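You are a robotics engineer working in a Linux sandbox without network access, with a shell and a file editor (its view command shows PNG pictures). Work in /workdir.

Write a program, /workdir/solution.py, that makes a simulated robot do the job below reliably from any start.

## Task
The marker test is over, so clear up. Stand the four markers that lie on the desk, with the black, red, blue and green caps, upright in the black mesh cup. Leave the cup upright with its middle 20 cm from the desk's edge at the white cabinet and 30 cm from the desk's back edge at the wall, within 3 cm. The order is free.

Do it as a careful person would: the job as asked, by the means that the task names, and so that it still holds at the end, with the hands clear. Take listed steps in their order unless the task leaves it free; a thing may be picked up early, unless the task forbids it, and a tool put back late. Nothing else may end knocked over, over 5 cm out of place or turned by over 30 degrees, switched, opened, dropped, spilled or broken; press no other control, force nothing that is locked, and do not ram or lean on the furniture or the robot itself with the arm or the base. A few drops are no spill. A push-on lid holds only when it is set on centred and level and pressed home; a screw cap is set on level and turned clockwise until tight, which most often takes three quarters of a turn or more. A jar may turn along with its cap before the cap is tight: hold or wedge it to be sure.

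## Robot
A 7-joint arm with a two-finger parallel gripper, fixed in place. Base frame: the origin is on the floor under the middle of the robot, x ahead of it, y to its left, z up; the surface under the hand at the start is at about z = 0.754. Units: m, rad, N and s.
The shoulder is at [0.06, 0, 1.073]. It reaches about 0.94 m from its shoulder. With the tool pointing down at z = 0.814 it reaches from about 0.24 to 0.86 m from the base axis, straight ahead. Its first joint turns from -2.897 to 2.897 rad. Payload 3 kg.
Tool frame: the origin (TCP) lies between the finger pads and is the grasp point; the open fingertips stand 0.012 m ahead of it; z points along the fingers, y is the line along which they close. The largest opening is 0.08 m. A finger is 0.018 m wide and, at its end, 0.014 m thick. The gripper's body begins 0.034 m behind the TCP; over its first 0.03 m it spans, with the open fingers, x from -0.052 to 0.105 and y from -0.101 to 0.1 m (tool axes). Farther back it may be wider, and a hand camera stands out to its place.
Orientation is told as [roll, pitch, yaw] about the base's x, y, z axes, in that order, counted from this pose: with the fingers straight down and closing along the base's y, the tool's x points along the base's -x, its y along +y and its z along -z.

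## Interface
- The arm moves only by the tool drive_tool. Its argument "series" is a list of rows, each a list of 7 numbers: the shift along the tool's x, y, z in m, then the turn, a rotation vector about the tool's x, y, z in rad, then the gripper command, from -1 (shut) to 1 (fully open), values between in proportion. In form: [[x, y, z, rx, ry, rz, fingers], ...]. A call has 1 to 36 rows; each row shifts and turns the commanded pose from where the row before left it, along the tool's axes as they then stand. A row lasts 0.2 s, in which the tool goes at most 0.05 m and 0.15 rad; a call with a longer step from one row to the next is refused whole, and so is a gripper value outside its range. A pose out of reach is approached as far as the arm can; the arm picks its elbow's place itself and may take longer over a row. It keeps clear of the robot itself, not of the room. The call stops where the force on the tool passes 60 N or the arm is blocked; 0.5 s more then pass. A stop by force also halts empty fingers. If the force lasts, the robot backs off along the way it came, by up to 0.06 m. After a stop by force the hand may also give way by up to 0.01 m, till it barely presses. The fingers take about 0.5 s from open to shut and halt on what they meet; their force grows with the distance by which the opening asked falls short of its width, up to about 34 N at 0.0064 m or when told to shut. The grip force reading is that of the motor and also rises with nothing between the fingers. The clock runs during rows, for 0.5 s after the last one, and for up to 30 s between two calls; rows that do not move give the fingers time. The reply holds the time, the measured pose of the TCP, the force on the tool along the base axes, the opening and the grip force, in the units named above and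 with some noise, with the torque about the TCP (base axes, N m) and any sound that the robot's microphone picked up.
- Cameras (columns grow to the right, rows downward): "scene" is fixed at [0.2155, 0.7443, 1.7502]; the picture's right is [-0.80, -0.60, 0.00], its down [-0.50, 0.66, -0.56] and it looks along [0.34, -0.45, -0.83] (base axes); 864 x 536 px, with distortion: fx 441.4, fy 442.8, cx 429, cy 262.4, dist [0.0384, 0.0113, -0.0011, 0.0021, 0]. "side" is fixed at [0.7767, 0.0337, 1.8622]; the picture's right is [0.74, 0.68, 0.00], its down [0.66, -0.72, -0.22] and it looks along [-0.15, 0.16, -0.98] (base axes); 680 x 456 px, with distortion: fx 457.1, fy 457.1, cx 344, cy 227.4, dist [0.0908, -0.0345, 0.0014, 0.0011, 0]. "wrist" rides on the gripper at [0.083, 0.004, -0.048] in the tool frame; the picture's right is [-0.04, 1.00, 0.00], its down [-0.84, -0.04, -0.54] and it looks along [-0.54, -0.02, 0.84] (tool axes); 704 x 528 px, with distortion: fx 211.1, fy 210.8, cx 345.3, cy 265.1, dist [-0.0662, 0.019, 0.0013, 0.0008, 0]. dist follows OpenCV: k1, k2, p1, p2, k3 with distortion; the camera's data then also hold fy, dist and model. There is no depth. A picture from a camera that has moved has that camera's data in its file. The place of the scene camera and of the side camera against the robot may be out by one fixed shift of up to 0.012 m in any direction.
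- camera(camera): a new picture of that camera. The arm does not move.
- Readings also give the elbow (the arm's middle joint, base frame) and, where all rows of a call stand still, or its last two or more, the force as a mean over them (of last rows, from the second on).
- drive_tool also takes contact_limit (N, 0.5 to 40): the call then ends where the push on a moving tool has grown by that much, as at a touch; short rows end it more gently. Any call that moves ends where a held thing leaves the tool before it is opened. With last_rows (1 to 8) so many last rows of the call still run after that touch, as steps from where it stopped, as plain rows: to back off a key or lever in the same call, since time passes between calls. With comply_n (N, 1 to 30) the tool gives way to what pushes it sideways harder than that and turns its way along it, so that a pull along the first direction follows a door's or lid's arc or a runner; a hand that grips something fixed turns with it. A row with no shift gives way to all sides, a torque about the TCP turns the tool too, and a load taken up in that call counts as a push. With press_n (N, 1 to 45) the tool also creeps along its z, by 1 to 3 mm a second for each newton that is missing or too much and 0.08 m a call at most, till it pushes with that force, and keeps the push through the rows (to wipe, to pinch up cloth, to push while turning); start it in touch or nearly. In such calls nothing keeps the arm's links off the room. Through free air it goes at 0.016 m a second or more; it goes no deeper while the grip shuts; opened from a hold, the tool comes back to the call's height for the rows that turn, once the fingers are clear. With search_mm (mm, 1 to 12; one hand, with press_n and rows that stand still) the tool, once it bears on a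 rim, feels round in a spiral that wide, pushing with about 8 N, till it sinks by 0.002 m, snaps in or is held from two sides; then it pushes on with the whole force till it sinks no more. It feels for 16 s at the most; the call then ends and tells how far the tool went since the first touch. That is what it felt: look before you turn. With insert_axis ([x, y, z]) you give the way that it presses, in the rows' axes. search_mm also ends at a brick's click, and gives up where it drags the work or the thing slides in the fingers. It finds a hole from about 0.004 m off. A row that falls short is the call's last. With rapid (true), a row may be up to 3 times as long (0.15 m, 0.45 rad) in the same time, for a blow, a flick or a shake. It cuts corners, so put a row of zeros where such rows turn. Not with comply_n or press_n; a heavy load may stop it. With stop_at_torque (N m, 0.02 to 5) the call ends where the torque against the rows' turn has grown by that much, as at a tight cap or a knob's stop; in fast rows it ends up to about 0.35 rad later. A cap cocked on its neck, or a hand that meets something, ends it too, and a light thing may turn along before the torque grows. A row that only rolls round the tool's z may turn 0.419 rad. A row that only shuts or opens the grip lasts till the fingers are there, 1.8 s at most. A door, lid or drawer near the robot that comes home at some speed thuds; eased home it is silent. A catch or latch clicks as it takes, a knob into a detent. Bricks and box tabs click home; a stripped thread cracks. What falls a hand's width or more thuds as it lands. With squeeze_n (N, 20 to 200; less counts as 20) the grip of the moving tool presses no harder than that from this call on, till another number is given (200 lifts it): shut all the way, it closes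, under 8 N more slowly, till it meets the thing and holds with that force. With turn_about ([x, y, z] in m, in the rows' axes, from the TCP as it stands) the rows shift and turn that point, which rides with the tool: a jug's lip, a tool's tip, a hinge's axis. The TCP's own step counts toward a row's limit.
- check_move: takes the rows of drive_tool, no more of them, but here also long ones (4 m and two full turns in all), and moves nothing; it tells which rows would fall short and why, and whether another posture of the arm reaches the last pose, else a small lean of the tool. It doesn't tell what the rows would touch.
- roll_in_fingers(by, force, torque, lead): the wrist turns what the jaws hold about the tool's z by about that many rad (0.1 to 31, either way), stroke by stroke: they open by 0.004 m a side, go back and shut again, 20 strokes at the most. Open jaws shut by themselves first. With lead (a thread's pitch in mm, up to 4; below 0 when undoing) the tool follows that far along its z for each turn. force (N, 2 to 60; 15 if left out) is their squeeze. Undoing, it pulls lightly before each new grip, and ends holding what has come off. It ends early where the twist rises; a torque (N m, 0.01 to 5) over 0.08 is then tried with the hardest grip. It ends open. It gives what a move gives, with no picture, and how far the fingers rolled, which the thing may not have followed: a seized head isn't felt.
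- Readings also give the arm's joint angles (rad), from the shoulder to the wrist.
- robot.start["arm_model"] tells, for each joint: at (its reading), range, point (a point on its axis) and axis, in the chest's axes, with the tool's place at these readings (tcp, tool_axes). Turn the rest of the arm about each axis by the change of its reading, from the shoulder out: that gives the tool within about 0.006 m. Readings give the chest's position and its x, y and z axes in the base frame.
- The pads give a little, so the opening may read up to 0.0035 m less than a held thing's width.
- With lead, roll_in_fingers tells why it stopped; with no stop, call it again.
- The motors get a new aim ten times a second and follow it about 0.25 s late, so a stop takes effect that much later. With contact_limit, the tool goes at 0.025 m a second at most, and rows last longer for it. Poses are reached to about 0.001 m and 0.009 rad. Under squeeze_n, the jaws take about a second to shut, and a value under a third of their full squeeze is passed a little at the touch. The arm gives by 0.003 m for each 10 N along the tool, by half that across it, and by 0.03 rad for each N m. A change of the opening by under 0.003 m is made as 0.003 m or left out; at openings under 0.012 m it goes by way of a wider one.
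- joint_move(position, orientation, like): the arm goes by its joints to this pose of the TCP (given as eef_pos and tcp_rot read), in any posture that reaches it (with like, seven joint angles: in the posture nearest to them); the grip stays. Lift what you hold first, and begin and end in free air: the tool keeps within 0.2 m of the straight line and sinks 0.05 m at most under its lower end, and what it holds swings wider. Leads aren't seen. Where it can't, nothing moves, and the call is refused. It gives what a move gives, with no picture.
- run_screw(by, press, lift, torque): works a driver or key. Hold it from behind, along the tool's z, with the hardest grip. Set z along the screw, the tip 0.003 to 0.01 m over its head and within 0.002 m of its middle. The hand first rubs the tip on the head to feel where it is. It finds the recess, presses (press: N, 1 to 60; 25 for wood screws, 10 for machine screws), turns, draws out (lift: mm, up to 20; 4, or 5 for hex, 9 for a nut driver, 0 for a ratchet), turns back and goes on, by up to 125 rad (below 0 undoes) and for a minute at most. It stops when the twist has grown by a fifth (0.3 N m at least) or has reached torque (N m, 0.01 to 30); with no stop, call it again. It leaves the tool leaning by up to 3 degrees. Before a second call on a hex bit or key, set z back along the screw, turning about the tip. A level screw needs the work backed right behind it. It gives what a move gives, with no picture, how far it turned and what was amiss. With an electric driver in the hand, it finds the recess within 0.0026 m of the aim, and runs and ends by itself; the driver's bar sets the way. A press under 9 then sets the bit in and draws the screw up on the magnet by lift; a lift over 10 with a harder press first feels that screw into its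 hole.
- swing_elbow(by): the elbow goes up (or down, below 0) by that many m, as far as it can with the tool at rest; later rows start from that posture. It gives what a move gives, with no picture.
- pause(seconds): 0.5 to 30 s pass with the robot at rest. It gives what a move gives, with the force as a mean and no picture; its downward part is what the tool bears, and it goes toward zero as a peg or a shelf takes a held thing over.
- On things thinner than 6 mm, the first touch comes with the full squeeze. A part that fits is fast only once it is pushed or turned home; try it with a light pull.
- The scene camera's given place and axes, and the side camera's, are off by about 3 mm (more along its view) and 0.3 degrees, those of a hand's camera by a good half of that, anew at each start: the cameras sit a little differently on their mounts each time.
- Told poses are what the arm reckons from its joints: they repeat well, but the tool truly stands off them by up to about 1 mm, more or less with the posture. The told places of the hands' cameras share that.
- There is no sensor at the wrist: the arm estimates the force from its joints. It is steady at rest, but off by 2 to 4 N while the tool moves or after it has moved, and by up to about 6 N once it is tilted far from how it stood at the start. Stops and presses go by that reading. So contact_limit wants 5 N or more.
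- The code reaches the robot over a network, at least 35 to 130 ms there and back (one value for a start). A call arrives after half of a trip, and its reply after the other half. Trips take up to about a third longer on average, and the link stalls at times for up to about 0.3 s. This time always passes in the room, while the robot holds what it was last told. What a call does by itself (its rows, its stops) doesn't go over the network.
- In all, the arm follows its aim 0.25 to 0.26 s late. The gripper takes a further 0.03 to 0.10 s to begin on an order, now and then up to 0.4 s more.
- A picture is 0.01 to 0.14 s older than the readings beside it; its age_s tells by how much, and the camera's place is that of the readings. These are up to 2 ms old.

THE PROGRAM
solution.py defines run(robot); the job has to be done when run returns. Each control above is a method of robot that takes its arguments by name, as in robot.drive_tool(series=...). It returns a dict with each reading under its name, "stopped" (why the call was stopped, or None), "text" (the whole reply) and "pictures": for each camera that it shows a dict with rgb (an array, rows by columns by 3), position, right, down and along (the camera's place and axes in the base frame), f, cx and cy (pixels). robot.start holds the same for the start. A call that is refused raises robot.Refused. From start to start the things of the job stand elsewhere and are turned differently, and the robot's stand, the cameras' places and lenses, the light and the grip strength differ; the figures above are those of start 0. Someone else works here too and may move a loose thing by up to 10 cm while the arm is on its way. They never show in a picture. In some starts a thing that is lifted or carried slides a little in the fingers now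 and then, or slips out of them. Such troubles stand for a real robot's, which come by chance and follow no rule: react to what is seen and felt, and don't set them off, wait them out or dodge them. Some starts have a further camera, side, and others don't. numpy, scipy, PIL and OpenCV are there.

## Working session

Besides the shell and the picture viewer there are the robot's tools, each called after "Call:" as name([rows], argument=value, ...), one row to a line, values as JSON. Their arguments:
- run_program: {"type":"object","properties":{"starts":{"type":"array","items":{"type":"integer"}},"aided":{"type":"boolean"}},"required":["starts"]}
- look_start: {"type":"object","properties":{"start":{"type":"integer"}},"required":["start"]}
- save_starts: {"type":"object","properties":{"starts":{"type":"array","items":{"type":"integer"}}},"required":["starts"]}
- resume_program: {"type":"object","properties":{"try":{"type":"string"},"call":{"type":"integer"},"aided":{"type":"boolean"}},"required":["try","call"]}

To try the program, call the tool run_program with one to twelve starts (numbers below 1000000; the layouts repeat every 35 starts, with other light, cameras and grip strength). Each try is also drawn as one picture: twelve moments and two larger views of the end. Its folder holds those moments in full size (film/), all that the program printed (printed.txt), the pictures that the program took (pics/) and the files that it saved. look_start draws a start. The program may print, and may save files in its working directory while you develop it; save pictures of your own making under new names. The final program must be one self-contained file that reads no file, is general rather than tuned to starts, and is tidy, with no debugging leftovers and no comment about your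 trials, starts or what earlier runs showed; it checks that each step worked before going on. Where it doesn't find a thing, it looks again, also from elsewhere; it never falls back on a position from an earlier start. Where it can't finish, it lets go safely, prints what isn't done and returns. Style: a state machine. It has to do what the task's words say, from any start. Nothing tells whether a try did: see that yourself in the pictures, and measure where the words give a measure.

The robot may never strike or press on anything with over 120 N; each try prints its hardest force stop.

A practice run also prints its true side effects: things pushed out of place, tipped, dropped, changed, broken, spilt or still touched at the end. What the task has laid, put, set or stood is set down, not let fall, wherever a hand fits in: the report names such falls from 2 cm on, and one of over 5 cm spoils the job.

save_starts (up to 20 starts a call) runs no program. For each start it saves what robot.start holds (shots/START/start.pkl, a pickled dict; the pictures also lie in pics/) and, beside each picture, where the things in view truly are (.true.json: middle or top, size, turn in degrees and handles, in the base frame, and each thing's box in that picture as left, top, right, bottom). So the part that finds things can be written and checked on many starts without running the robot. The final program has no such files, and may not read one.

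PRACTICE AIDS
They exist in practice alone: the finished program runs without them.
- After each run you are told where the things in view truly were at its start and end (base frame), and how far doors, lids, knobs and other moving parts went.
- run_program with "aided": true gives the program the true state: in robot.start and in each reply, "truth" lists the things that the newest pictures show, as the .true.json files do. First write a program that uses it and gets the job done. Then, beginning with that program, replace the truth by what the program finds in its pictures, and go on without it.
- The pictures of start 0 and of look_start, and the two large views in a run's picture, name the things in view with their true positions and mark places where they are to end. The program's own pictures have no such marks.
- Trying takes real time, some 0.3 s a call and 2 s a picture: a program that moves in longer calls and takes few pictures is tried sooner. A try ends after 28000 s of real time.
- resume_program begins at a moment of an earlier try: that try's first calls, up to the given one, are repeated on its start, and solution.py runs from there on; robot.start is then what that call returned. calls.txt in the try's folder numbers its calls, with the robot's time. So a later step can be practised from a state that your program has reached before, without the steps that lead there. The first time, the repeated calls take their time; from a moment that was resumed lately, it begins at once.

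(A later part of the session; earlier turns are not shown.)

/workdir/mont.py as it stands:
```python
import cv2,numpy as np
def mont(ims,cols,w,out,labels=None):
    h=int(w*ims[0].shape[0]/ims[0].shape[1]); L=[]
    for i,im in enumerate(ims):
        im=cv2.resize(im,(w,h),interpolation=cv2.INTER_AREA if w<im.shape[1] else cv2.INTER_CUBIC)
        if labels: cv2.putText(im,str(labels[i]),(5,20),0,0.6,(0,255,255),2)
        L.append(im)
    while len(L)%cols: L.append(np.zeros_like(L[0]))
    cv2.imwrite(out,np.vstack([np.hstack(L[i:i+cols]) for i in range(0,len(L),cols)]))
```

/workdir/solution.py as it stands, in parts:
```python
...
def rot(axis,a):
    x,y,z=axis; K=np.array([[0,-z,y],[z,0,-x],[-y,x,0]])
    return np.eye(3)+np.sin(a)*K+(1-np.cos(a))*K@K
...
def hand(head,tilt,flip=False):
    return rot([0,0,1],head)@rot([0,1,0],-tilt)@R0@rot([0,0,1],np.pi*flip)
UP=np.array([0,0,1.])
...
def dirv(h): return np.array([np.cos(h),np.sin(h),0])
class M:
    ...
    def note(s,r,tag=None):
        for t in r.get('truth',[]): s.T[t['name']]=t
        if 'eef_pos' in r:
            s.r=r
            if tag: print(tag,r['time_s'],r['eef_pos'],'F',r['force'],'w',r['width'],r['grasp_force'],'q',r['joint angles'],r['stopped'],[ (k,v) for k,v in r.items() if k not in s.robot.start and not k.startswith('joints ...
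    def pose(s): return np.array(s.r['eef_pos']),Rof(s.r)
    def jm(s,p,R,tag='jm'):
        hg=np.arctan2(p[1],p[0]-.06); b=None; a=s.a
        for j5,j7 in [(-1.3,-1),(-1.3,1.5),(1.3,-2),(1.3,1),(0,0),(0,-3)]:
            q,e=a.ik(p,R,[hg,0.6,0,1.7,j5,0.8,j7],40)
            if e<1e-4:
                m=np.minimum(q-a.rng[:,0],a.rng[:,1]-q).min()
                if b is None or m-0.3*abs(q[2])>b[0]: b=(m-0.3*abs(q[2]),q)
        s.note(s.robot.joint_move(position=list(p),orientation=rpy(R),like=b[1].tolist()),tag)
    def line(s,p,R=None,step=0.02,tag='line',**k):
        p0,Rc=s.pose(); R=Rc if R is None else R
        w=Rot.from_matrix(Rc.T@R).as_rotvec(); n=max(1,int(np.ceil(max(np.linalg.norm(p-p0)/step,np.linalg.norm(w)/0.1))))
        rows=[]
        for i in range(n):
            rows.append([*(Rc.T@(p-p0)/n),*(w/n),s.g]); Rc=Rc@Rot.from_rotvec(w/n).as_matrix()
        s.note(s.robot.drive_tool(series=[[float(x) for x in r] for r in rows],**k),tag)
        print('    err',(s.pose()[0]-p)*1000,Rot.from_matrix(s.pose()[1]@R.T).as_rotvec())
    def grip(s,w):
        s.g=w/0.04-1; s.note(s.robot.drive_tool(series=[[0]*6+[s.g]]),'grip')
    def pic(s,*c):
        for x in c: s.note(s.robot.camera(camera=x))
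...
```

Call:
run_program(starts=[0], aided=true)

```text
start 0: the program ran to its end; ended at 113 s after 103 calls; force stops 0; side effects: none; picture: runs/004_start0/film.png
truly, at the start (base frame, m): mesh pen cup middle [0.933, 0.078, 0.805], turned 107.0 degrees; wooden desk top [0.722, 0.385, 0.754], turned -88.0 degrees; black-capped marker middle [0.501, 0.426, 0.762], turned -88.0 degrees; red-capped marker middle [0.598, 0.51, 0.762], turned -88.0 degrees; blue-capped marker middle [0.47, 0.224, 0.762], turned -88.0 degrees; green-capped marker middle [0.535, 0.327, 0.762], turned -88.0 degrees; marker cap middle [0.41, 0.222, 0.763], turned -88.0 degrees
truly, at the end (base frame, m): mesh pen cup middle [0.725, 0.163, 0.805], turned 106.0 degrees; wooden desk top [0.722, 0.385, 0.754], turned -88.0 degrees; black-capped marker middle [0.708, 0.149, 0.827], turned 40.0 degrees; red-capped marker middle [0.709, 0.18, 0.827], turned 42.0 degrees; blue-capped marker middle [0.734, 0.153, 0.827], turned 30.0 degrees; green-capped marker middle [0.738, 0.175, 0.827], turned 41.0 degrees; marker cap middle [0.709, 0.181, 0.886], turned 42.0 degrees; marker cap middle [0.737, 0.175, 0.886], turned 41.0 degrees; marker cap middle [0.707, 0.149, 0.886], turned 40.0 degrees; marker cap middle [0.733, 0.154, 0.886], turned 30.0 degrees; folded paper middle [0.843, 0.239, 0.755], its own corners [[0.778, 0.272, 0.754], [0.781, 0.201, 0.756], [0.905, 0.203, 0.756], [0.902, 0.28, 0.754]], 39% lying open
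0.511, 0.963], 'size': [0.016, 0.016, 0.138], 'yaw': -87.0, 'tilt': 90, 'foot_top_z': [0.955, 0.972]}
jm 103.7 [0.7062, 0.1858, 1.0378] F [0.4, 1.1, -2.1] w 0.015 34.5 q [0.545, 0.394, -0.028, 1.854, -1.395, 1.197, -0.963] None []
{'name': 'red-capped marker', 'centre': [0.71, 0.18, 1.0], 'size': [0.016, 0.016, 0.138], 'yaw': 41.0, 'tilt': 1, 'foot_top_z': [0.931, 1.069]}
line 106.3 [0.7067, 0.1859, 0.8775] F [-0.4, 0.7, -1.2] w 0.015 33.8 q [0.555, 0.688, -0.047, 1.799, -1.491, 1.154, -0.705] None []
    err [ 0.7212 -0.132  -0.2362] [-0.0039 -0.002   0.0058]
{'name': 'red-capped marker', 'centre': [0.71, 0.18, 0.839], 'size': [0.016, 0.016, 0.138], 'yaw': 42.0, 'tilt': 1, 'foot_top_z': [0.771, 0.908]}
line 108.8 [0.7059, 0.1864, 0.8653] F [1.8, -0.6, 0.4] w 0.015 33.9 q [0.534, 0.716, -0.019, 1.784, -1.499, 1.173, -0.689] stopped in row 9: the force on the tool changed by as much as was asked; the commanded pose now lies on the row's line, as far along as the tool got [('stopped in row 9', "the force on the tool changed by as much as was asked; the commanded pose now lies on the row's line, as far along as the tool got")]
    err [-0.0788  0.368   5.5638] [-0.0037 -0.0023 -0.0053]
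{'name': 'red-capped marker', 'centre': [0.71, 0.181, 0.827], 'size': [0.016, 0.016, 0.138], 'yaw': 41.0, 'tilt': 1, 'foot_top_z': [0.758, 0.896]}
grip 109.9 [0.706, 0.1863, 0.8653] F [1.5, -0.7, -0.4] w 0.0241 0.1 q [0.532, 0.716, -0.019, 1.784, -1.499, 1.171, -0.691] None [('mean force', [1.68, -0.71, -0.28])]
{'name': 'red-capped marker', 'centre': [0.71, 0.18, 0.827], 'size': [0.016, 0.016, 0.138], 'yaw': 42.0, 'tilt': 1, 'foot_top_z': [0.758, 0.896]}
line 111.0 [0.6815, 0.2138, 0.8787] F [1.2, 1.0, -2.4] w 0.0241 0.0 q [0.574, 0.67, 0.009, 1.824, -1.463, 1.22, -0.689] None []
    err [ 0.1596 -0.8679 -0.2808] [ 0.0002 -0.0021 -0.0007]
line 112.8 [0.6813, 0.2137, 0.9983] F [0.2, -1.7, -2.0] w 0.0241 0.0 q [0.565, 0.438, 0.021, 1.881, -1.396, 1.243, -0.873] None []
    err [-0.2 -0.1 -0.4] [0.0062 0.0031 0.0013]
[('mesh pen cup', [0.725, 0.163, 0.805], 0, [0.754, 0.855]), ('wooden desk', None, None, None), ('black-capped marker', [0.708, 0.149, 0.827], 0, [0.758, 0.896]), ('red-capped marker', [0.708, 0.18, 0.827], 0, [0.758, 0.896]), ('blue-capped marker', [0.734, 0.153, 0.827], 0, [0.758, 0.896]), ('green-capped marker', [0.738, 0.175, 0.827], 0, [0.758, 0.896]), ('marker cap', [0.733, 0.154, 0.886], 0, [0.869, 0.903]), ('folded paper', [0.843, 0.239, 0.755], None, None)]
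```

```bash
cd /workdir; cut -c1-200 runs/004_start0/printed.txt | head -46; python -c "
from mont import *
import glob
f=sorted(glob.glob('runs/004_start0/pics/*wrist.png'))
print(len(f))
f=[f[i] for i in [1,2,3,5,6,7,8,9,10,11,12,15,-5,-4,-2,-1]]
mont([cv2.imread(x) for x in f],4,480,'v/a.jpg',[x[-13:-10] for x in f])"
```

```text
jm 2.8 [0.8823, 0.1158, 0.9528] F [1.2, 2.2, -0.2] w 0.08 0.0 q [0.14, 0.848, 0.003, 1.222, -0.037, 0.668, 0.075] None []
line 4.3 [0.9098, 0.1179, 0.8898] F [1.8, -1.0, -0.5] w 0.0302 0.2 q [0.14, 1.07, 0.002, 0.991, -0.037, 0.668, 0.073] None []
    err [ 0.2827 -0.1692  0.8977] [-0.0023 -0.0046  0.0027]
line 5.8 [0.9284, 0.1199, 0.842] F [1.8, 0.9, -0.3] w 0.0302 0.0 q [0.14, 1.358, 0.003, 0.583, -0.03, 0.798, 0.073] None []
    err [-0.8623  0.0666 -1.    ] [ 0.0044  0.003  -0.0071]
grip 6.7 [0.9288, 0.1197, 0.8442] F [1.3, 0.5, 1.4] w 0.0042 34.0 q [0.141, 1.356, -0.002, 0.578, -0.035, 0.801, 0.077] None [('mean force', [1.45, 0.55, 0.95])]
{'name': 'mesh pen cup', 'centre': [0.933, 0.079, 0.806], 'size': [0.089, 0.089, 0.101], 'yaw': 106.0, 'tilt': 1, 'foot_top_z': [0.754, 0.858]}
line 7.8 [0.9295, 0.1202, 0.8566] F [1.4, 1.0, -1.0] w 0.004 33.3 q [0.136, 1.318, 0.009, 0.62, -0.026, 0.794, 0.061] None []
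    err [ 0.2377  0.3666 -1.4   ] [ 0.0084 -0.0016  0.0015]
{'name': 'mesh pen cup', 'centre': [0.934, 0.081, 0.817], 'size': [0.089, 0.089, 0.101], 'yaw': 106.0, 'tilt': 3, 'foot_top_z': [0.763, 0.871]}
line 10.9 [0.7162, 0.2058, 0.8582] F [1.8, 0.8, -0.3] w 0.004 34.6 q [0.426, 0.597, -0.129, 1.96, -0.113, 0.194, 0.351] None []
    err [ 0.2537 -0.8184  0.2   ] [0.0018 0.0008 0.0007]
{'name': 'mesh pen cup', 'centre': [0.72, 0.167, 0.819], 'size': [0.089, 0.089, 0.101], 'yaw': 106.0, 'tilt': 3, 'foot_top_z': [0.765, 0.872]}
line 13.2 [0.7157, 0.2078, 0.8449] F [0.6, 0.6, -1.6] w 0.004 34.6 q [0.45, 0.628, -0.15, 1.95, -0.122, 0.176, 0.367] stopped in row 7: the force on the tool changed by as much as was asked; the comma
    err [-0.2463  1.1816  5.9   ] [-0.0109 -0.0013  0.0021]
grip 14.2 [0.716, 0.2069, 0.8445] F [1.6, 0.3, -1.1] w 0.03 0.2 q [0.447, 0.628, -0.15, 1.95, -0.122, 0.175, 0.367] None [('mean force', [1.02, 0.42, -1.17])]
line 15.8 [0.6765, 0.2028, 0.9336] F [0.0, 0.2, -2.0] w 0.03 0.0 q [0.469, 0.354, -0.155, 2.124, -0.133, 0.274, 0.367] None []
    err [ 0.0437 -0.2901 -1.2046] [0.0063 0.0012 0.0007]
{'name': 'mesh pen cup', 'centre': [0.721, 0.168, 0.805], 'size': [0.089, 0.089, 0.101], 'yaw': 107.0, 'tilt': 0, 'foot_top_z': [0.754, 0.855]} [0.7197 0.1648 0.754 ]
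jm 17.9 [0.4112, 0.222, 0.9222] F [2.6, -0.6, -1.0] w 0.03 0.1 q [0.485, -0.182, 0.026, 2.815, -0.684, 0.243, 1.121] None []
{'name': 'blue-capped marker', 'centre': [0.47, 0.224, 0.762], 'size': [0.016, 0.016, 0.138], 'yaw': -88.0, 'tilt': 90, 'foot_top_z': [0.754, 0.77]}
line 19.8 [0.433, 0.2219, 0.8191] F [0.8, 1.7, 0.1] w 0.0401 0.0 q [0.394, 0.243, 0.0, 2.573, -1.527, 0.126, 1.866] None []
    err [ 0.7132 -0.783  -0.4175] [-0.0068  0.0048 -0.0003]
line 21.4 [0.4321, 0.2224, 0.7694] F [1.5, 0.1, -0.2] w 0.0401 0.0 q [-0.314, 0.524, 0.696, 2.498, -1.894, 0.426, 2.07] None []
    err [-0.1868 -0.283  -0.1175] [ 0.0002 -0.0049 -0.0039]
grip 22.4 [0.4319, 0.2228, 0.7694] F [2.3, -2.0, -2.1] w 0.015 33.7 q [-0.312, 0.524, 0.695, 2.498, -1.894, 0.424, 2.072] None [('mean force', [1.93, -1.34, -1.52])]
line 25.3 [0.4319, 0.2231, 0.9699] F [0.4, -0.9, -1.2] w 0.015 34.7 q [0.042, -0.321, 0.56, 2.775, -0.044, 0.347, 0.607] None []
    err [-0.3868  0.417   0.3825] [-0.0001  0.0041  0.0001]
{'name': 'blue-capped marker', 'centre': [0.47, 0.224, 0.962], 'size': [0.016, 0.016, 0.138], 'yaw': -88.0, 'tilt': 89, 'foot_top_z': [0.953, 0.971]}
jm 29.5 [0.7312, 0.1562, 1.0374] F [0.4, 0.1, -3.4] w 0.015 34.3 q [0.428, 0.417, 0.028, 1.822, -1.45, 1.164, -0.976] None []
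{'name': 'blue-capped marker', 'centre': [0.735, 0.151, 0.999], 'size': [0.016, 0.016, 0.138], 'yaw': 41.0, 'tilt': 0, 'foot_top_z': [0.93, 1.068]}
line 31.9 [0.7317, 0.1565, 0.8781] F [2.0, -0.6, -1.5] w 0.015 34.1 q [0.45, 0.705, 0.0, 1.763, -1.548, 1.134, -0.724] None []
    err [0.5426 0.1848 0.3638] [0.0013 0.0011 0.0006]
{'name': 'blue-capped marker', 'centre': [0.735, 0.151, 0.839], 'size': [0.016, 0.016, 0.138], 'yaw': 41.0, 'tilt': 0, 'foot_top_z': [0.77, 0.908]}
line 34.5 [0.7307, 0.1565, 0.8659] F [-0.8, -1.3, 0.1] w 0.015 34.6 q [0.452, 0.73, -0.003, 1.754, -1.552, 1.133, -0.71] stopped in row 10: the force on the tool changed by as much as was asked; the c
    err [-0.4574  0.1848  6.1638] [ 0.0004  0.0022 -0.0001]
{'name': 'blue-capped marker', 'centre': [0.735, 0.151, 0.827], 'size': [0.016, 0.016, 0.138], 'yaw': 41.0, 'tilt': 0, 'foot_top_z': [0.758, 0.896]}
grip 35.6 [0.7307, 0.1565, 0.8659] F [-0.6, -1.3, -0.3] w 0.0241 0.1 q [0.452, 0.73, -0.003, 1.754, -1.552, 1.133, -0.71] None [('mean force', [-0.62, -1.3, -0.2])]
{'name': 'blue-capped marker', 'centre': [0.735, 0.151, 0.827], 'size': [0.016, 0.016, 0.138], 'yaw': 41.0, 'tilt': 0, 'foot_top_z': [0.758, 0.896]}
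line 36.7 [0.7056, 0.1846, 0.8795] F [1.0, -1.5, -3.1] w 0.0241 0.0 q [0.494, 0.679, 0.023, 1.805, -1.515, 1.183, -0.707] None []
    err [-0.4404 -0.2679 -0.0808] [ 0.0004  0.0022 -0.0021]
line 38.5 [0.7047, 0.185, 0.9995] F [1.7, -0.5, -2.9] w 0.0241 0.1 q [0.49, 0.45, 0.033, 1.864, -1.449, 1.208, -0.88] None []
    err [-0.9  0.4  0. ] [ 0.0002 -0.0052  0.0009]
[('mesh pen cup', [0.725, 0.162, 0.805], 0, [0.754, 0.855]), ('wooden desk', None, None, None), ('black-capped marker', [0.501, 0.426, 0.762], 90, [0.754, 0.77]), ('red-capped marker', [0.598, 0.51, 0
jm 42.3 [0.4768, 0.3254, 0.9217] F [1.5, -1.0, -1.6] w 0.0241 0.1 q [0.621, 0.108, 0.03, 2.447, -0.609, 0.358, 1.169] None []
{'name': 'green-capped marker', 'centre': [0.535, 0.327, 0.762], 'size': [0.016, 0.016, 0.138], 'yaw': -88.0, 'tilt': 90, 'foot_top_z': [0.754, 0.77]}
43
```

View /workdir/v/a.jpg

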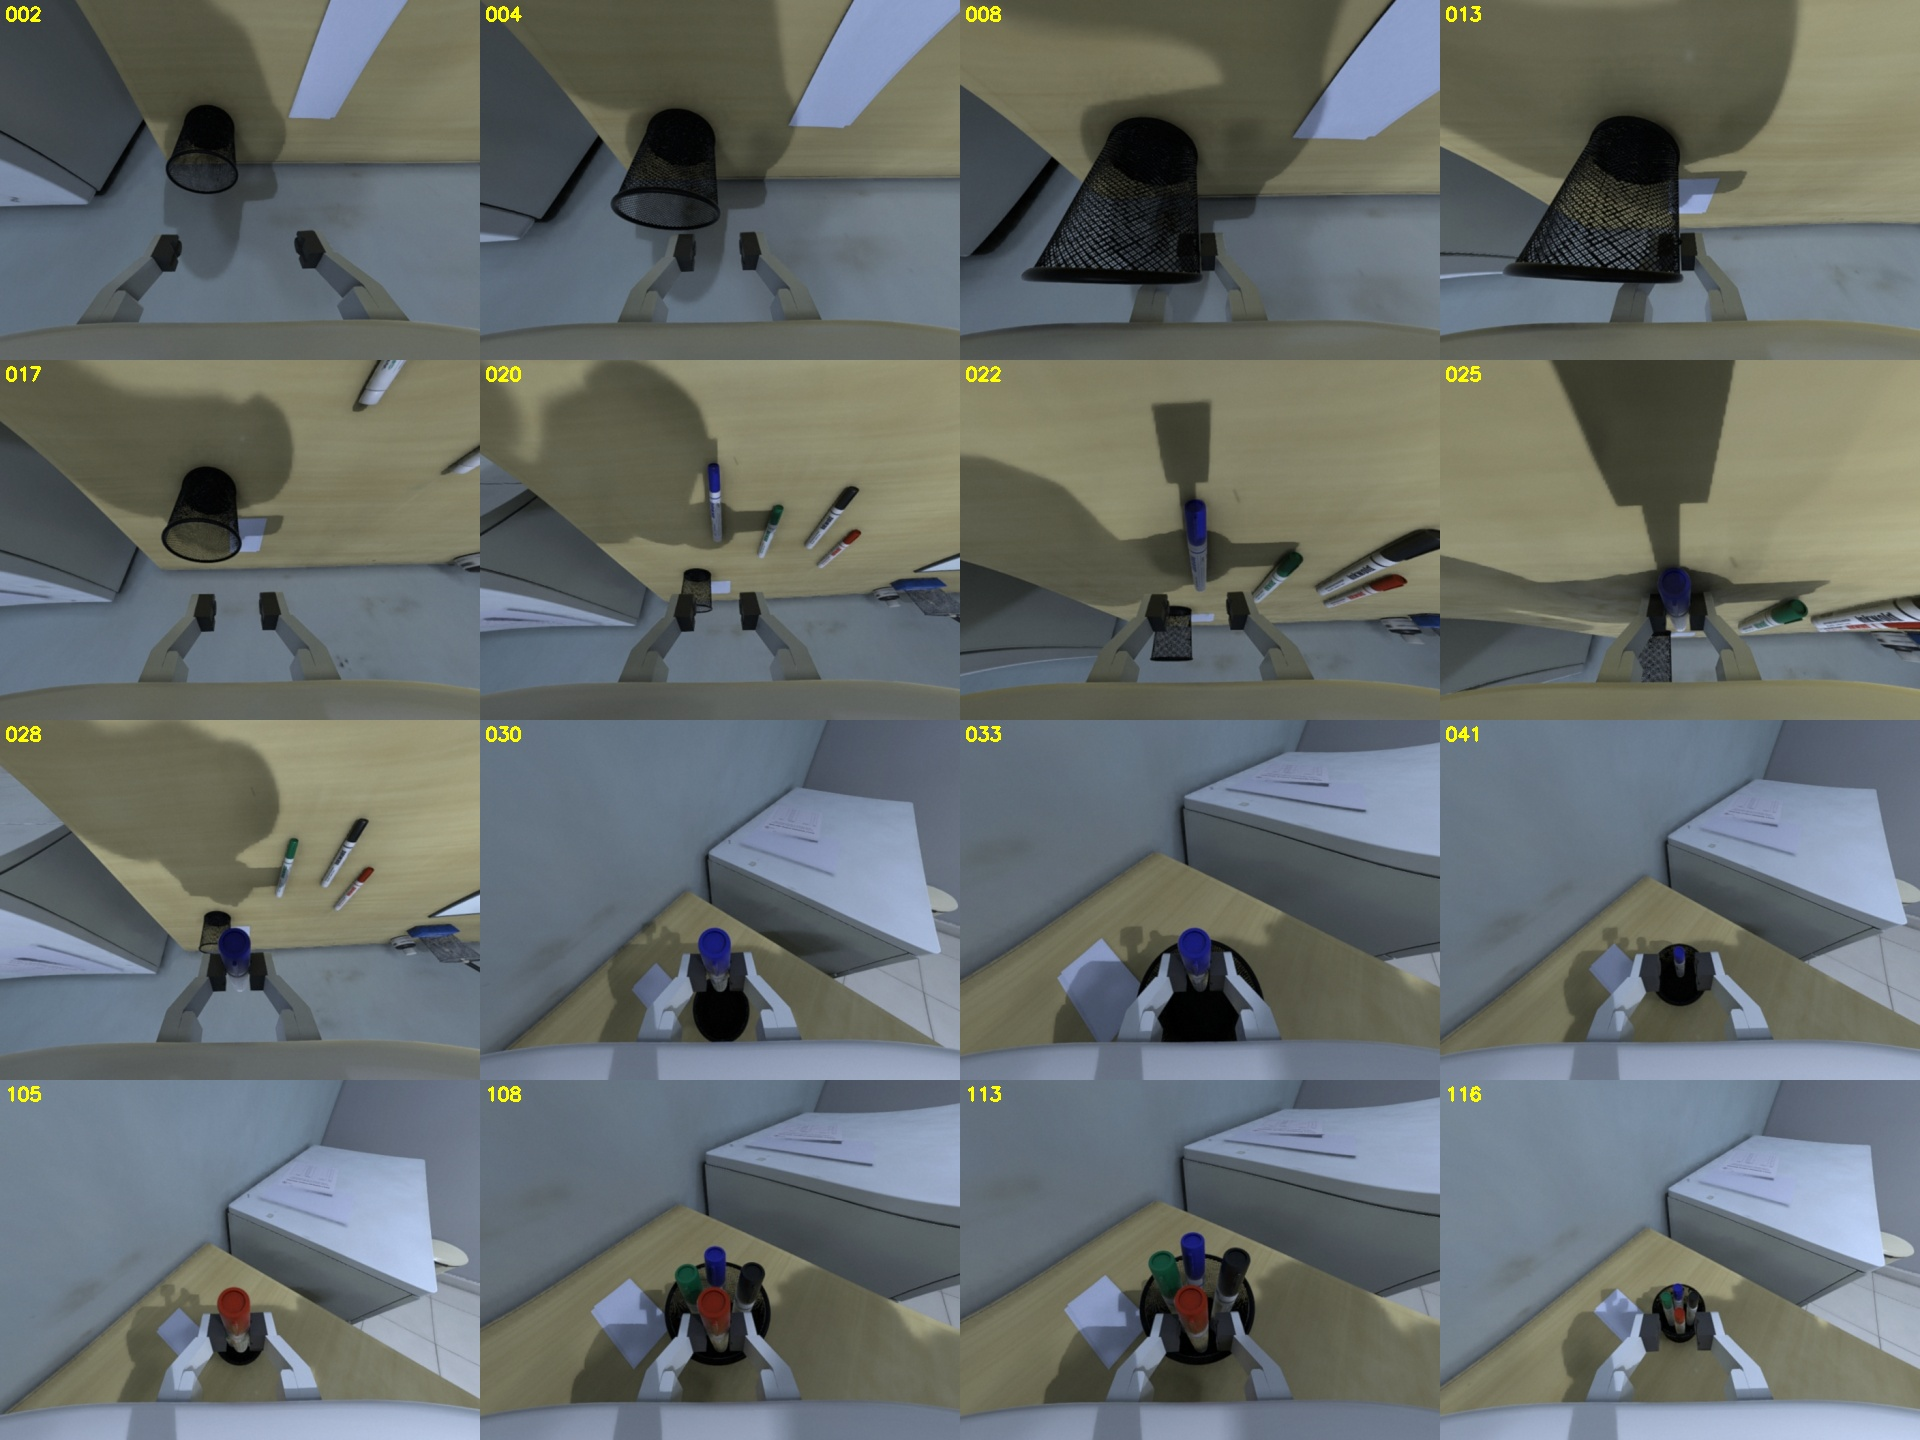

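```bash
cd /workdir; python - <<'E'
s=open('solution.py').read()
s=s[:s.index("    def pic(s")]+'''    def pic(s,tag,*c):
        for x in c or ['wrist']:
            r=s.robot.camera(camera=x); s.note(r)
            META.append(dict(tag=tag,cam=x,truth=r['truth'],pos=s.r['eef_pos'],rot=s.r['tcp_rot'],width=s.r['width']))
        json.dump(META,open('meta.json','w'))
        print('  PIC',tag,[(k[:5],v.get('centre'),v.get('tilt'),v.get('yaw')) for k,v in s.T.items() if k==s.cur or (k in s.old and 'centre' in v and k!='marker cap' and np.linalg.norm(np.subtract(v['centre'],s.old[k]['centre']))>0.002)])
        s.old=dict(s.T)
import json
META=[]
def run(robot):
    np.set_printoptions(precision=4,suppress=True,linewidth=200)
    m=M(robot); m.old=dict(m.T); m.cur='mesh pen cup'; d=m.T['wooden desk']; h=np.radians(d['yaw']+90); z=d['top'][2]
    goal=np.array(d['top'])+rot(UP,h)@[-0.01,-0.22,0]
    hg=np.arctan2(goal[1],goal[0]-.06)
    m.jm(goal-dirv(hg)*0.08+UP*0.35,hand(hg,-0.15)); m.pic('survey')
    def cp():
        c=np.array(m.T['mesh pen cup']['centre']); c[2]=z
        hc=np.arctan2(c[1],c[0]-.06); rr=np.hypot(c[1],c[0]-.06); t=np.clip((rr-0.76)*3.5,0,0.5)
        R=hand(hc,t); return c,R,R[:,1]*0.042+UP*0.089
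    c,R,off=cp()
    m.jm(c+off-R[:,2]*0.12,R); m.pic('cup_hover'); c,R,off=cp()
    m.g=-0.25; m.line(c+off-R[:,2]*0.05,R); m.pic('cup_near'); c2=cp()[0]
    if np.linalg.norm(c2-c)>0.003:
        c,R,off=cp(); m.line(c+off-R[:,2]*0.05,R)
    m.line(c+off,R); m.grip(0); m.pic('cup_grip')
    m.line(c+off+UP*0.015,R)
    m.line(goal+off+UP*0.015,R); m.pic('cup_carried')
    m.line(goal+off-UP*0.004,R,step=0.003,contact_limit=6); m.grip(0.03); m.line(goal+off-R[:,2]*0.1,R); m.pic('cup_down')
    hg-=1.1
    th=np.radians(20)
    for name,(al,la) in zip(['blue','green','black','red'],[(0.007,0.02),(0.007,-0.02),(-0.015,0.02),(-0.015,-0.02)]):
        m.cur=n=name+'-capped marker'
        def mp():
            p=np.array(m.T[n]['centre']); hm=np.radians(m.T[n]['yaw']+90); R=hand(hm,th)
            return p+dirv(hm)*(0.069-0.105)-R[:,2]*0.008,R
        gp,R=mp()
        m.jm(gp+UP*0.14,R); m.pic(name+'_hover'); gp,R=mp()
        m.g=0; m.line(gp+UP*0.05,R); m.pic(name+'_near'); gp2,R=mp()
        if np.linalg.norm(gp2-gp)>0.003:
            gp=gp2; m.line(gp+UP*0.05,R)
        m.line(gp,R); m.grip(0); m.pic(name+'_grip')
        m.line(gp+UP*0.2,R); m.pic(name+'_lifted')
        c=np.array(m.T['mesh pen cup']['centre']); c[2]=z
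        R=hand(hg,np.pi/2-th,1); ip=c+dirv(hg)*al+dirv(hg+np.pi/2)*la+UP*(0.004+0.105)-R[:,2]*0.008
        m.jm(ip+UP*0.17,R); m.pic(name+'_over','wrist','scene')
        if m.r['width']<0.008: continue
        m.line(ip+UP*0.015,R); m.pic(name+'_in')
        m.line(ip-UP*0.006,R,step=0.002,contact_limit=5)
        m.grip(0.024)
        m.line(m.pose()[0]-R[:,2]*0.03,R); m.line(m.pose()[0]+UP*0.08,R); m.pic(name+'_after')
'''
open('solution.py','w').write(s)
E
```

```text
(no output)
```

Call:
run_program(starts=[1,2,3,4,5,6,7,8,13,18,29,30], aided=true)

```text
start 1: the program crashed; ended at 27 s after 26 calls; force stops 0; side effects: marker blue is still touched; marker blue/cap is still touched; picture: runs/005_start1/film.png
truly, at the start (base frame, m): mesh pen cup middle [0.786, -0.026, 0.792], turned -44.0 degrees; wooden desk top [0.679, 0.333, 0.742], turned -88.0 degrees; black-capped marker middle [0.459, 0.376, 0.749], turned -88.0 degrees; red-capped marker middle [0.557, 0.46, 0.749], turned -88.0 degrees; blue-capped marker middle [0.426, 0.175, 0.749], turned -88.0 degrees; green-capped marker middle [0.492, 0.277, 0.749], turned -88.0 degrees; marker cap middle [0.366, 0.173, 0.75], turned -88.0 degrees; marker cap middle [0.433, 0.276, 0.75], turned -88.0 degrees; marker cap middle [0.4, 0.374, 0.75], turned -88.0 degrees
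truly, at the end (base frame, m): mesh pen cup middle [0.678, 0.115, 0.792], turned -43.0 degrees; wooden desk top [0.679, 0.333, 0.742], turned -88.0 degrees; black-capped marker middle [0.459, 0.376, 0.749], turned -88.0 degrees; red-capped marker middle [0.557, 0.46, 0.749], turned -88.0 degrees; blue-capped marker middle [0.426, 0.176, 0.951], turned -88.0 degrees; green-capped marker middle [0.492, 0.277, 0.749], turned -88.0 degrees; marker cap middle [0.366, 0.173, 0.951], turned -88.0 degrees; marker cap middle [0.433, 0.276, 0.75], turned -88.0 degrees; marker cap middle [0.4, 0.374, 0.75], turned -88.0 degrees; marker cap middle [0.497, 0.458, 0.75], turned -88.0 degrees
changed by as much as was asked; the commanded pose now lies on the row's line, as far along as the tool got")]
    err [0.1129 0.3419 6.3   ] [-0.009   0.0003  0.0008]
grip 14.0 [0.6783, 0.1551, 0.8332] F [-1.1, 1.5, -0.5] w 0.03 0.1 q [0.222, 0.595, 0.026, 1.871, -0.023, 0.677, 0.295] None [('mean force', [-1.16, 1.41, -0.3])]
line 15.6 [0.6774, 0.1542, 0.9316] F [-0.1, 0.3, -1.4] w 0.03 0.0 q [0.216, 0.421, 0.03, 1.866, -0.017, 0.855, 0.291] None []
    err [-0.7871 -0.5581  0.6   ] [0.     0.     0.0008]
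  PIC cup_down [('mesh ', [0.678, 0.115, 0.792], 0, -43.0)]
jm 19.8 [0.387, 0.1732, 0.8965] F [-0.8, 1.5, 0.3] w 0.03 0.0 q [0.67, 0.063, 0.101, 2.539, 2.402, -0.358, -1.735] None []
  PIC blue_hover [('blue-', [0.426, 0.175, 0.749], 90, -88.0)]
line 21.6 [0.3874, 0.1741, 0.807] F [-1.6, 0.9, 0.7] w 0.04 0.0 q [1.677, 0.447, -0.798, 2.627, 2.075, 0.045, -1.136] None []
    err [0.1126 0.4519 0.4825] [ 0.0018  0.0031 -0.0042]
  PIC blue_near [('blue-', [0.426, 0.175, 0.749], 90, -88.0)]
line 22.8 [0.3869, 0.1732, 0.7557] F [-1.7, 1.6, 0.3] w 0.04 0.0 q [1.703, 0.693, -0.787, 2.569, 2.255, 0.223, -1.201] None []
    err [-0.3874 -0.4481 -0.8175] [-0.0001  0.0031  0.0031]
grip 23.8 [0.3868, 0.1732, 0.7558] F [-1.7, 1.7, 0.5] w 0.0148 49.6 q [1.703, 0.693, -0.789, 2.569, 2.255, 0.223, -1.201] None [('mean force', [-1.7, 1.64, 0.44])]
  PIC blue_grip [('blue-', [0.426, 0.175, 0.75], 90, -88.0)]
line 27.0 [0.3868, 0.1738, 0.9572] F [-1.6, 1.6, -0.3] w 0.0148 50.3 q [0.588, -0.051, 0.108, 2.447, 2.702, -0.513, -2.117] None []
    err [-0.4874  0.1519  0.6825] [-0.0047 -0.0001 -0.0016]
  PIC blue_lifted [('blue-', [0.426, 0.175, 0.951], 90, -88.0)]
Traceback (most recent call last):
  File "solution.py", line 106, in run
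    m.jm(ip+UP*0.17,R); m.pic(name+'_over','wrist','scene')
    ~~~~^^^^^^^^^^^^^^
  File "solution.py", line 51, in jm
    s.note(s.robot.joint_move(position=list(p),orientation=rpy(R),like=b[1].tolist()),tag)
           ~~~~~~~~~~~~~~~~~~^^^^^^^^^^^^^^^^^^^^^^^^^^^^^^^^^^^^^^^^^^^^^^^^^^^^^^^^
Refused: it found no way there; nothing moved

start 2: the program crashed; ended at 28 s after 26 calls; force stops 1, the hardest at 60 N; side effects: marker blue is still touched; marker blue/cap is still touched; picture: runs/005_start2/film.png
truly, at the start (base frame, m): mesh pen cup middle [0.563, -0.022, 0.796], turned -171.0 degrees; wooden desk top [0.711, 0.292, 0.745], turned -89.0 degrees; black-capped marker middle [0.491, 0.338, 0.753], turned -89.0 degrees; red-capped marker middle [0.589, 0.42, 0.753], turned -89.0 degrees; blue-capped marker middle [0.455, 0.138, 0.753], turned -89.0 degrees; green-capped marker middle [0.523, 0.239, 0.753], turned -89.0 degrees; marker cap middle [0.432, 0.337, 0.754], turned -89.0 degrees
truly, at the end (base frame, m): mesh pen cup middle [0.705, 0.074, 0.796], turned -172.0 degrees; wooden desk top [0.711, 0.292, 0.745], turned -89.0 degrees; black-capped marker middle [0.491, 0.338, 0.753], turned -89.0 degrees; red-capped marker middle [0.589, 0.42, 0.753], turned -89.0 degrees; blue-capped marker middle [0.455, 0.139, 0.953], turned -88.0 degrees; green-capped marker middle [0.523, 0.239, 0.753], turned -89.0 degrees; marker cap middle [0.395, 0.137, 0.954], turned -88.0 degrees; marker cap middle [0.464, 0.238, 0.754], turned -89.0 degrees; marker cap middle [0.432, 0.337, 0.754], turned -89.0 degrees; marker cap middle [0.53, 0.419, 0.754], turned -89.0 degrees
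] None []
    err [-0.7763 -0.3189 -0.4   ] [-0.002   0.0001 -0.0033]
  PIC cup_down [('mesh ', [0.705, 0.074, 0.796], 0, -172.0)]
jm 20.3 [0.4156, 0.1369, 0.9007] F [-0.2, -1.0, -1.7] w 0.0296 0.0 q [0.518, 0.072, 0.077, 2.484, 2.539, -0.349, -2.023] None []
  PIC blue_hover [('blue-', [0.455, 0.138, 0.753], 90, -89.0)]
line 22.0 [0.4176, 0.1384, 0.8108] F [-0.9, -0.9, -0.2] w 0.0399 0.1 q [1.297, 0.372, -0.614, 2.555, 2.243, -0.021, -1.517] None []
    err [1.3303 1.076  0.2825] [ 0.0018  0.0021 -0.0008]
  PIC blue_near [('blue-', [0.455, 0.138, 0.753], 90, -89.0)]
line 23.6 [0.4158, 0.1366, 0.7606] F [-0.7, -2.0, -1.4] w 0.0399 0.0 q [1.368, 0.586, -0.665, 2.515, 2.372, 0.143, -1.548] stopped in row 3: the force on the tool passed its limit at 60 N (the readings are from after the stop); the commanded pose is now the measured one [('stops so far', '1, the hardest at 60 N'), ('stopped in row 3', 'the force on the tool passed its limit at 60 N (the readings are from after the stop); the commanded pose is now the measured one')]
    err [-0.4697 -0.724   0.0825] [ 0.0018  0.0021 -0.0008]
grip 24.9 [0.416, 0.1367, 0.7603] F [-0.9, -2.1, -1.3] w 0.0148 45.1 q [1.368, 0.586, -0.665, 2.513, 2.372, 0.143, -1.548] None [('mean force', [-0.96, -2.14, -1.3]), ('stops so far', '1, the hardest at 60 N')]
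  PIC blue_grip [('blue-', [0.455, 0.137, 0.753], 90, -89.0)]
line 27.8 [0.4156, 0.1377, 0.9607] F [0.6, 0.9, -2.0] w 0.0148 44.8 q [0.351, -0.045, 0.18, 2.41, 2.791, -0.496, -2.342] None [('stops so far', '1, the hardest at 60 N')]
    err [-0.6697  0.376   0.1825] [-0.0038 -0.      0.0002]
  PIC blue_lifted [('blue-', [0.455, 0.139, 0.953], 90, -88.0)]
Traceback (most recent call last):
  File "solution.py", line 106, in run
    m.jm(ip+UP*0.17,R); m.pic(name+'_over','wrist','scene')
    ~~~~^^^^^^^^^^^^^^
  File "solution.py", line 51, in jm
    s.note(s.robot.joint_move(position=list(p),orientation=rpy(R),like=b[1].tolist()),tag)
           ~~~~~~~~~~~~~~~~~~^^^^^^^^^^^^^^^^^^^^^^^^^^^^^^^^^^^^^^^^^^^^^^^^^^^^^^^^
Refused: it found no way there; nothing moved

start 3: the program ran to its end; ended at 107 s after 92 calls; force stops 0; side effects: none; picture: runs/005_start3/film.png
truly, at the start (base frame, m): mesh pen cup middle [0.858, -0.048, 0.808], turned 42.0 degrees; wooden desk top [0.739, 0.292, 0.758], turned -90.0 degrees; black-capped marker middle [0.52, 0.341, 0.766], turned -90.0 degrees; red-capped marker middle [0.62, 0.421, 0.766], turned -90.0 degrees; blue-capped marker middle [0.481, 0.14, 0.766], turned -90.0 degrees; green-capped marker middle [0.551, 0.241, 0.766], turned -90.0 degrees; marker cap middle [0.461, 0.34, 0.766], turned -90.0 degrees; marker cap middle [0.492, 0.24, 0.766], turned -90.0 degrees; marker cap middle [0.561, 0.421, 0.766], turned -90.0 degrees; marker cap middle [0.422, 0.14, 0.766], turned -90.0 degrees
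truly, at the end (base frame, m): mesh pen cup middle [0.732, 0.059, 0.808], turned 23.0 degrees; wooden desk top [0.739, 0.292, 0.758], turned -90.0 degrees; black-capped marker middle [0.745, 0.069, 0.824], turned 21.0 degrees; red-capped marker middle [0.728, 0.06, 0.827], turned 23.0 degrees; blue-capped marker middle [0.734, 0.043, 0.827], turned 22.0 degrees; green-capped marker middle [0.712, 0.059, 0.825], turned 49.0 degrees; marker cap middle [0.699, 0.085, 0.877], turned 49.0 degrees; marker cap middle [0.739, 0.101, 0.874], turned 21.0 degrees; marker cap middle [0.732, 0.035, 0.88], turned 23.0 degrees; marker cap middle [0.74, 0.018, 0.88], turned 22.0 degrees; folded paper middle [0.855, 0.14, 0.758], its own corners [[0.791, 0.176, 0.758], [0.792, 0.105, 0.759], [0.916, 0.103, 0.759], [0.915, 0.179, 0.758]], 39% lying open
.581, 0.421, 0.7733] F [-0.6, 0.7, 1.4] w 0.04 0.1 q [0.833, 0.759, -0.164, 1.871, -0.45, 0.281, 1.147] None []
    err [-0.2638  0.     -0.2175] [-0.0038 -0.0019 -0.0014]
grip 91.7 [0.5811, 0.421, 0.773] F [-1.1, 1.1, 1.4] w 0.0152 35.3 q [0.822, 0.759, -0.154, 1.873, -0.445, 0.278, 1.138] None [('mean force', [-0.78, 0.97, 1.36])]
  PIC red_grip [('red-c', [0.62, 0.421, 0.766], 90, -90.0)]
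line 94.5 [0.5801, 0.4214, 0.9733] F [1.4, 0.9, -0.1] w 0.0152 34.8 q [0.782, 0.36, -0.077, 1.925, -0.354, 0.616, 0.979] None []
    err [-1.1638  0.4    -0.2175] [-0.0019 -0.0039 -0.0027]
  PIC red_lifted [('red-c', [0.619, 0.421, 0.966], 90, -90.0)]
jm 99.0 [0.7221, 0.07, 1.0387] F [1.4, 1.9, 0.0] w 0.0152 35.0 q [0.368, 0.36, -0.031, 1.906, -1.433, 1.161, -0.948] None []
  PIC red_over [('red-c', [0.726, 0.064, 1.0], 0, 34.0)]
line 101.3 [0.7241, 0.0719, 0.8972] F [-1.1, 2.5, 27.8] w 0.0152 35.1 q [0.379, 0.621, -0.049, 1.857, -1.522, 1.121, -0.684] None []
    err [ 2.1537  1.9675 12.4638] [ 0.0183 -0.0235 -0.    ]
  PIC red_in [('mesh ', [0.739, 0.051, 0.809], 1, 27.0), ('black', [0.75, 0.064, 0.824], 32, 16.0), ('red-c', [0.727, 0.069, 0.859], 5, 33.0), ('blue-', [0.741, 0.041, 0.825], 30, 20.0), ('green', [0.72, 0.049, 0.826], 31, 48.0)]
line 102.5 [0.7259, 0.0721, 0.897] F [1.1, 1.9, 7.5] w 0.0152 35.0 q [0.353, 0.621, -0.019, 1.855, -1.538, 1.131, -0.674] stopped in row 3: the force on the tool changed by as much as was asked; the commanded pose now lies on the row's line, as far along as the tool got [('stopped in row 3', "the force on the tool changed by as much as was asked; the commanded pose now lies on the row's line, as far along as the tool got")]
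    err [ 3.9537  2.1675 33.2638] [ 0.023  -0.0323  0.0032]
grip 104.3 [0.7258, 0.0721, 0.8971] F [1.8, 1.8, 2.1] w 0.024 0.1 q [0.353, 0.62, -0.019, 1.857, -1.538, 1.129, -0.674] None [('mean force', [1.76, 1.69, 2.51])]
line 105.3 [0.7096, 0.0958, 0.907] F [2.0, 0.7, 1.9] w 0.024 0.0 q [0.386, 0.59, 0.003, 1.88, -1.489, 1.183, -0.731] None []
    err [-0.7978  0.0887 -0.3606] [-0.0023  0.0101  0.0029]
line 106.6 [0.7093, 0.0957, 0.9867] F [1.5, 1.0, 1.8] w 0.024 0.1 q [0.386, 0.44, 0.009, 1.913, -1.445, 1.204, -0.843] None []
    err [-0.3 -0.1 -0.3] [-0.002  -0.0029 -0.002 ]
  PIC red_after [('mesh ', [0.732, 0.059, 0.808], 0, 23.0), ('black', [0.745, 0.069, 0.824], 32, 21.0), ('red-c', [0.728, 0.06, 0.827], 26, 23.0), ('blue-', [0.734, 0.043, 0.827], 26, 22.0), ('green', [0.712, 0.059, 0.825], 29, 49.0)]

start 4: the program ran to its end; ended at 113 s after 93 calls; force stops 0; side effects: none; picture: runs/005_start4/film.png
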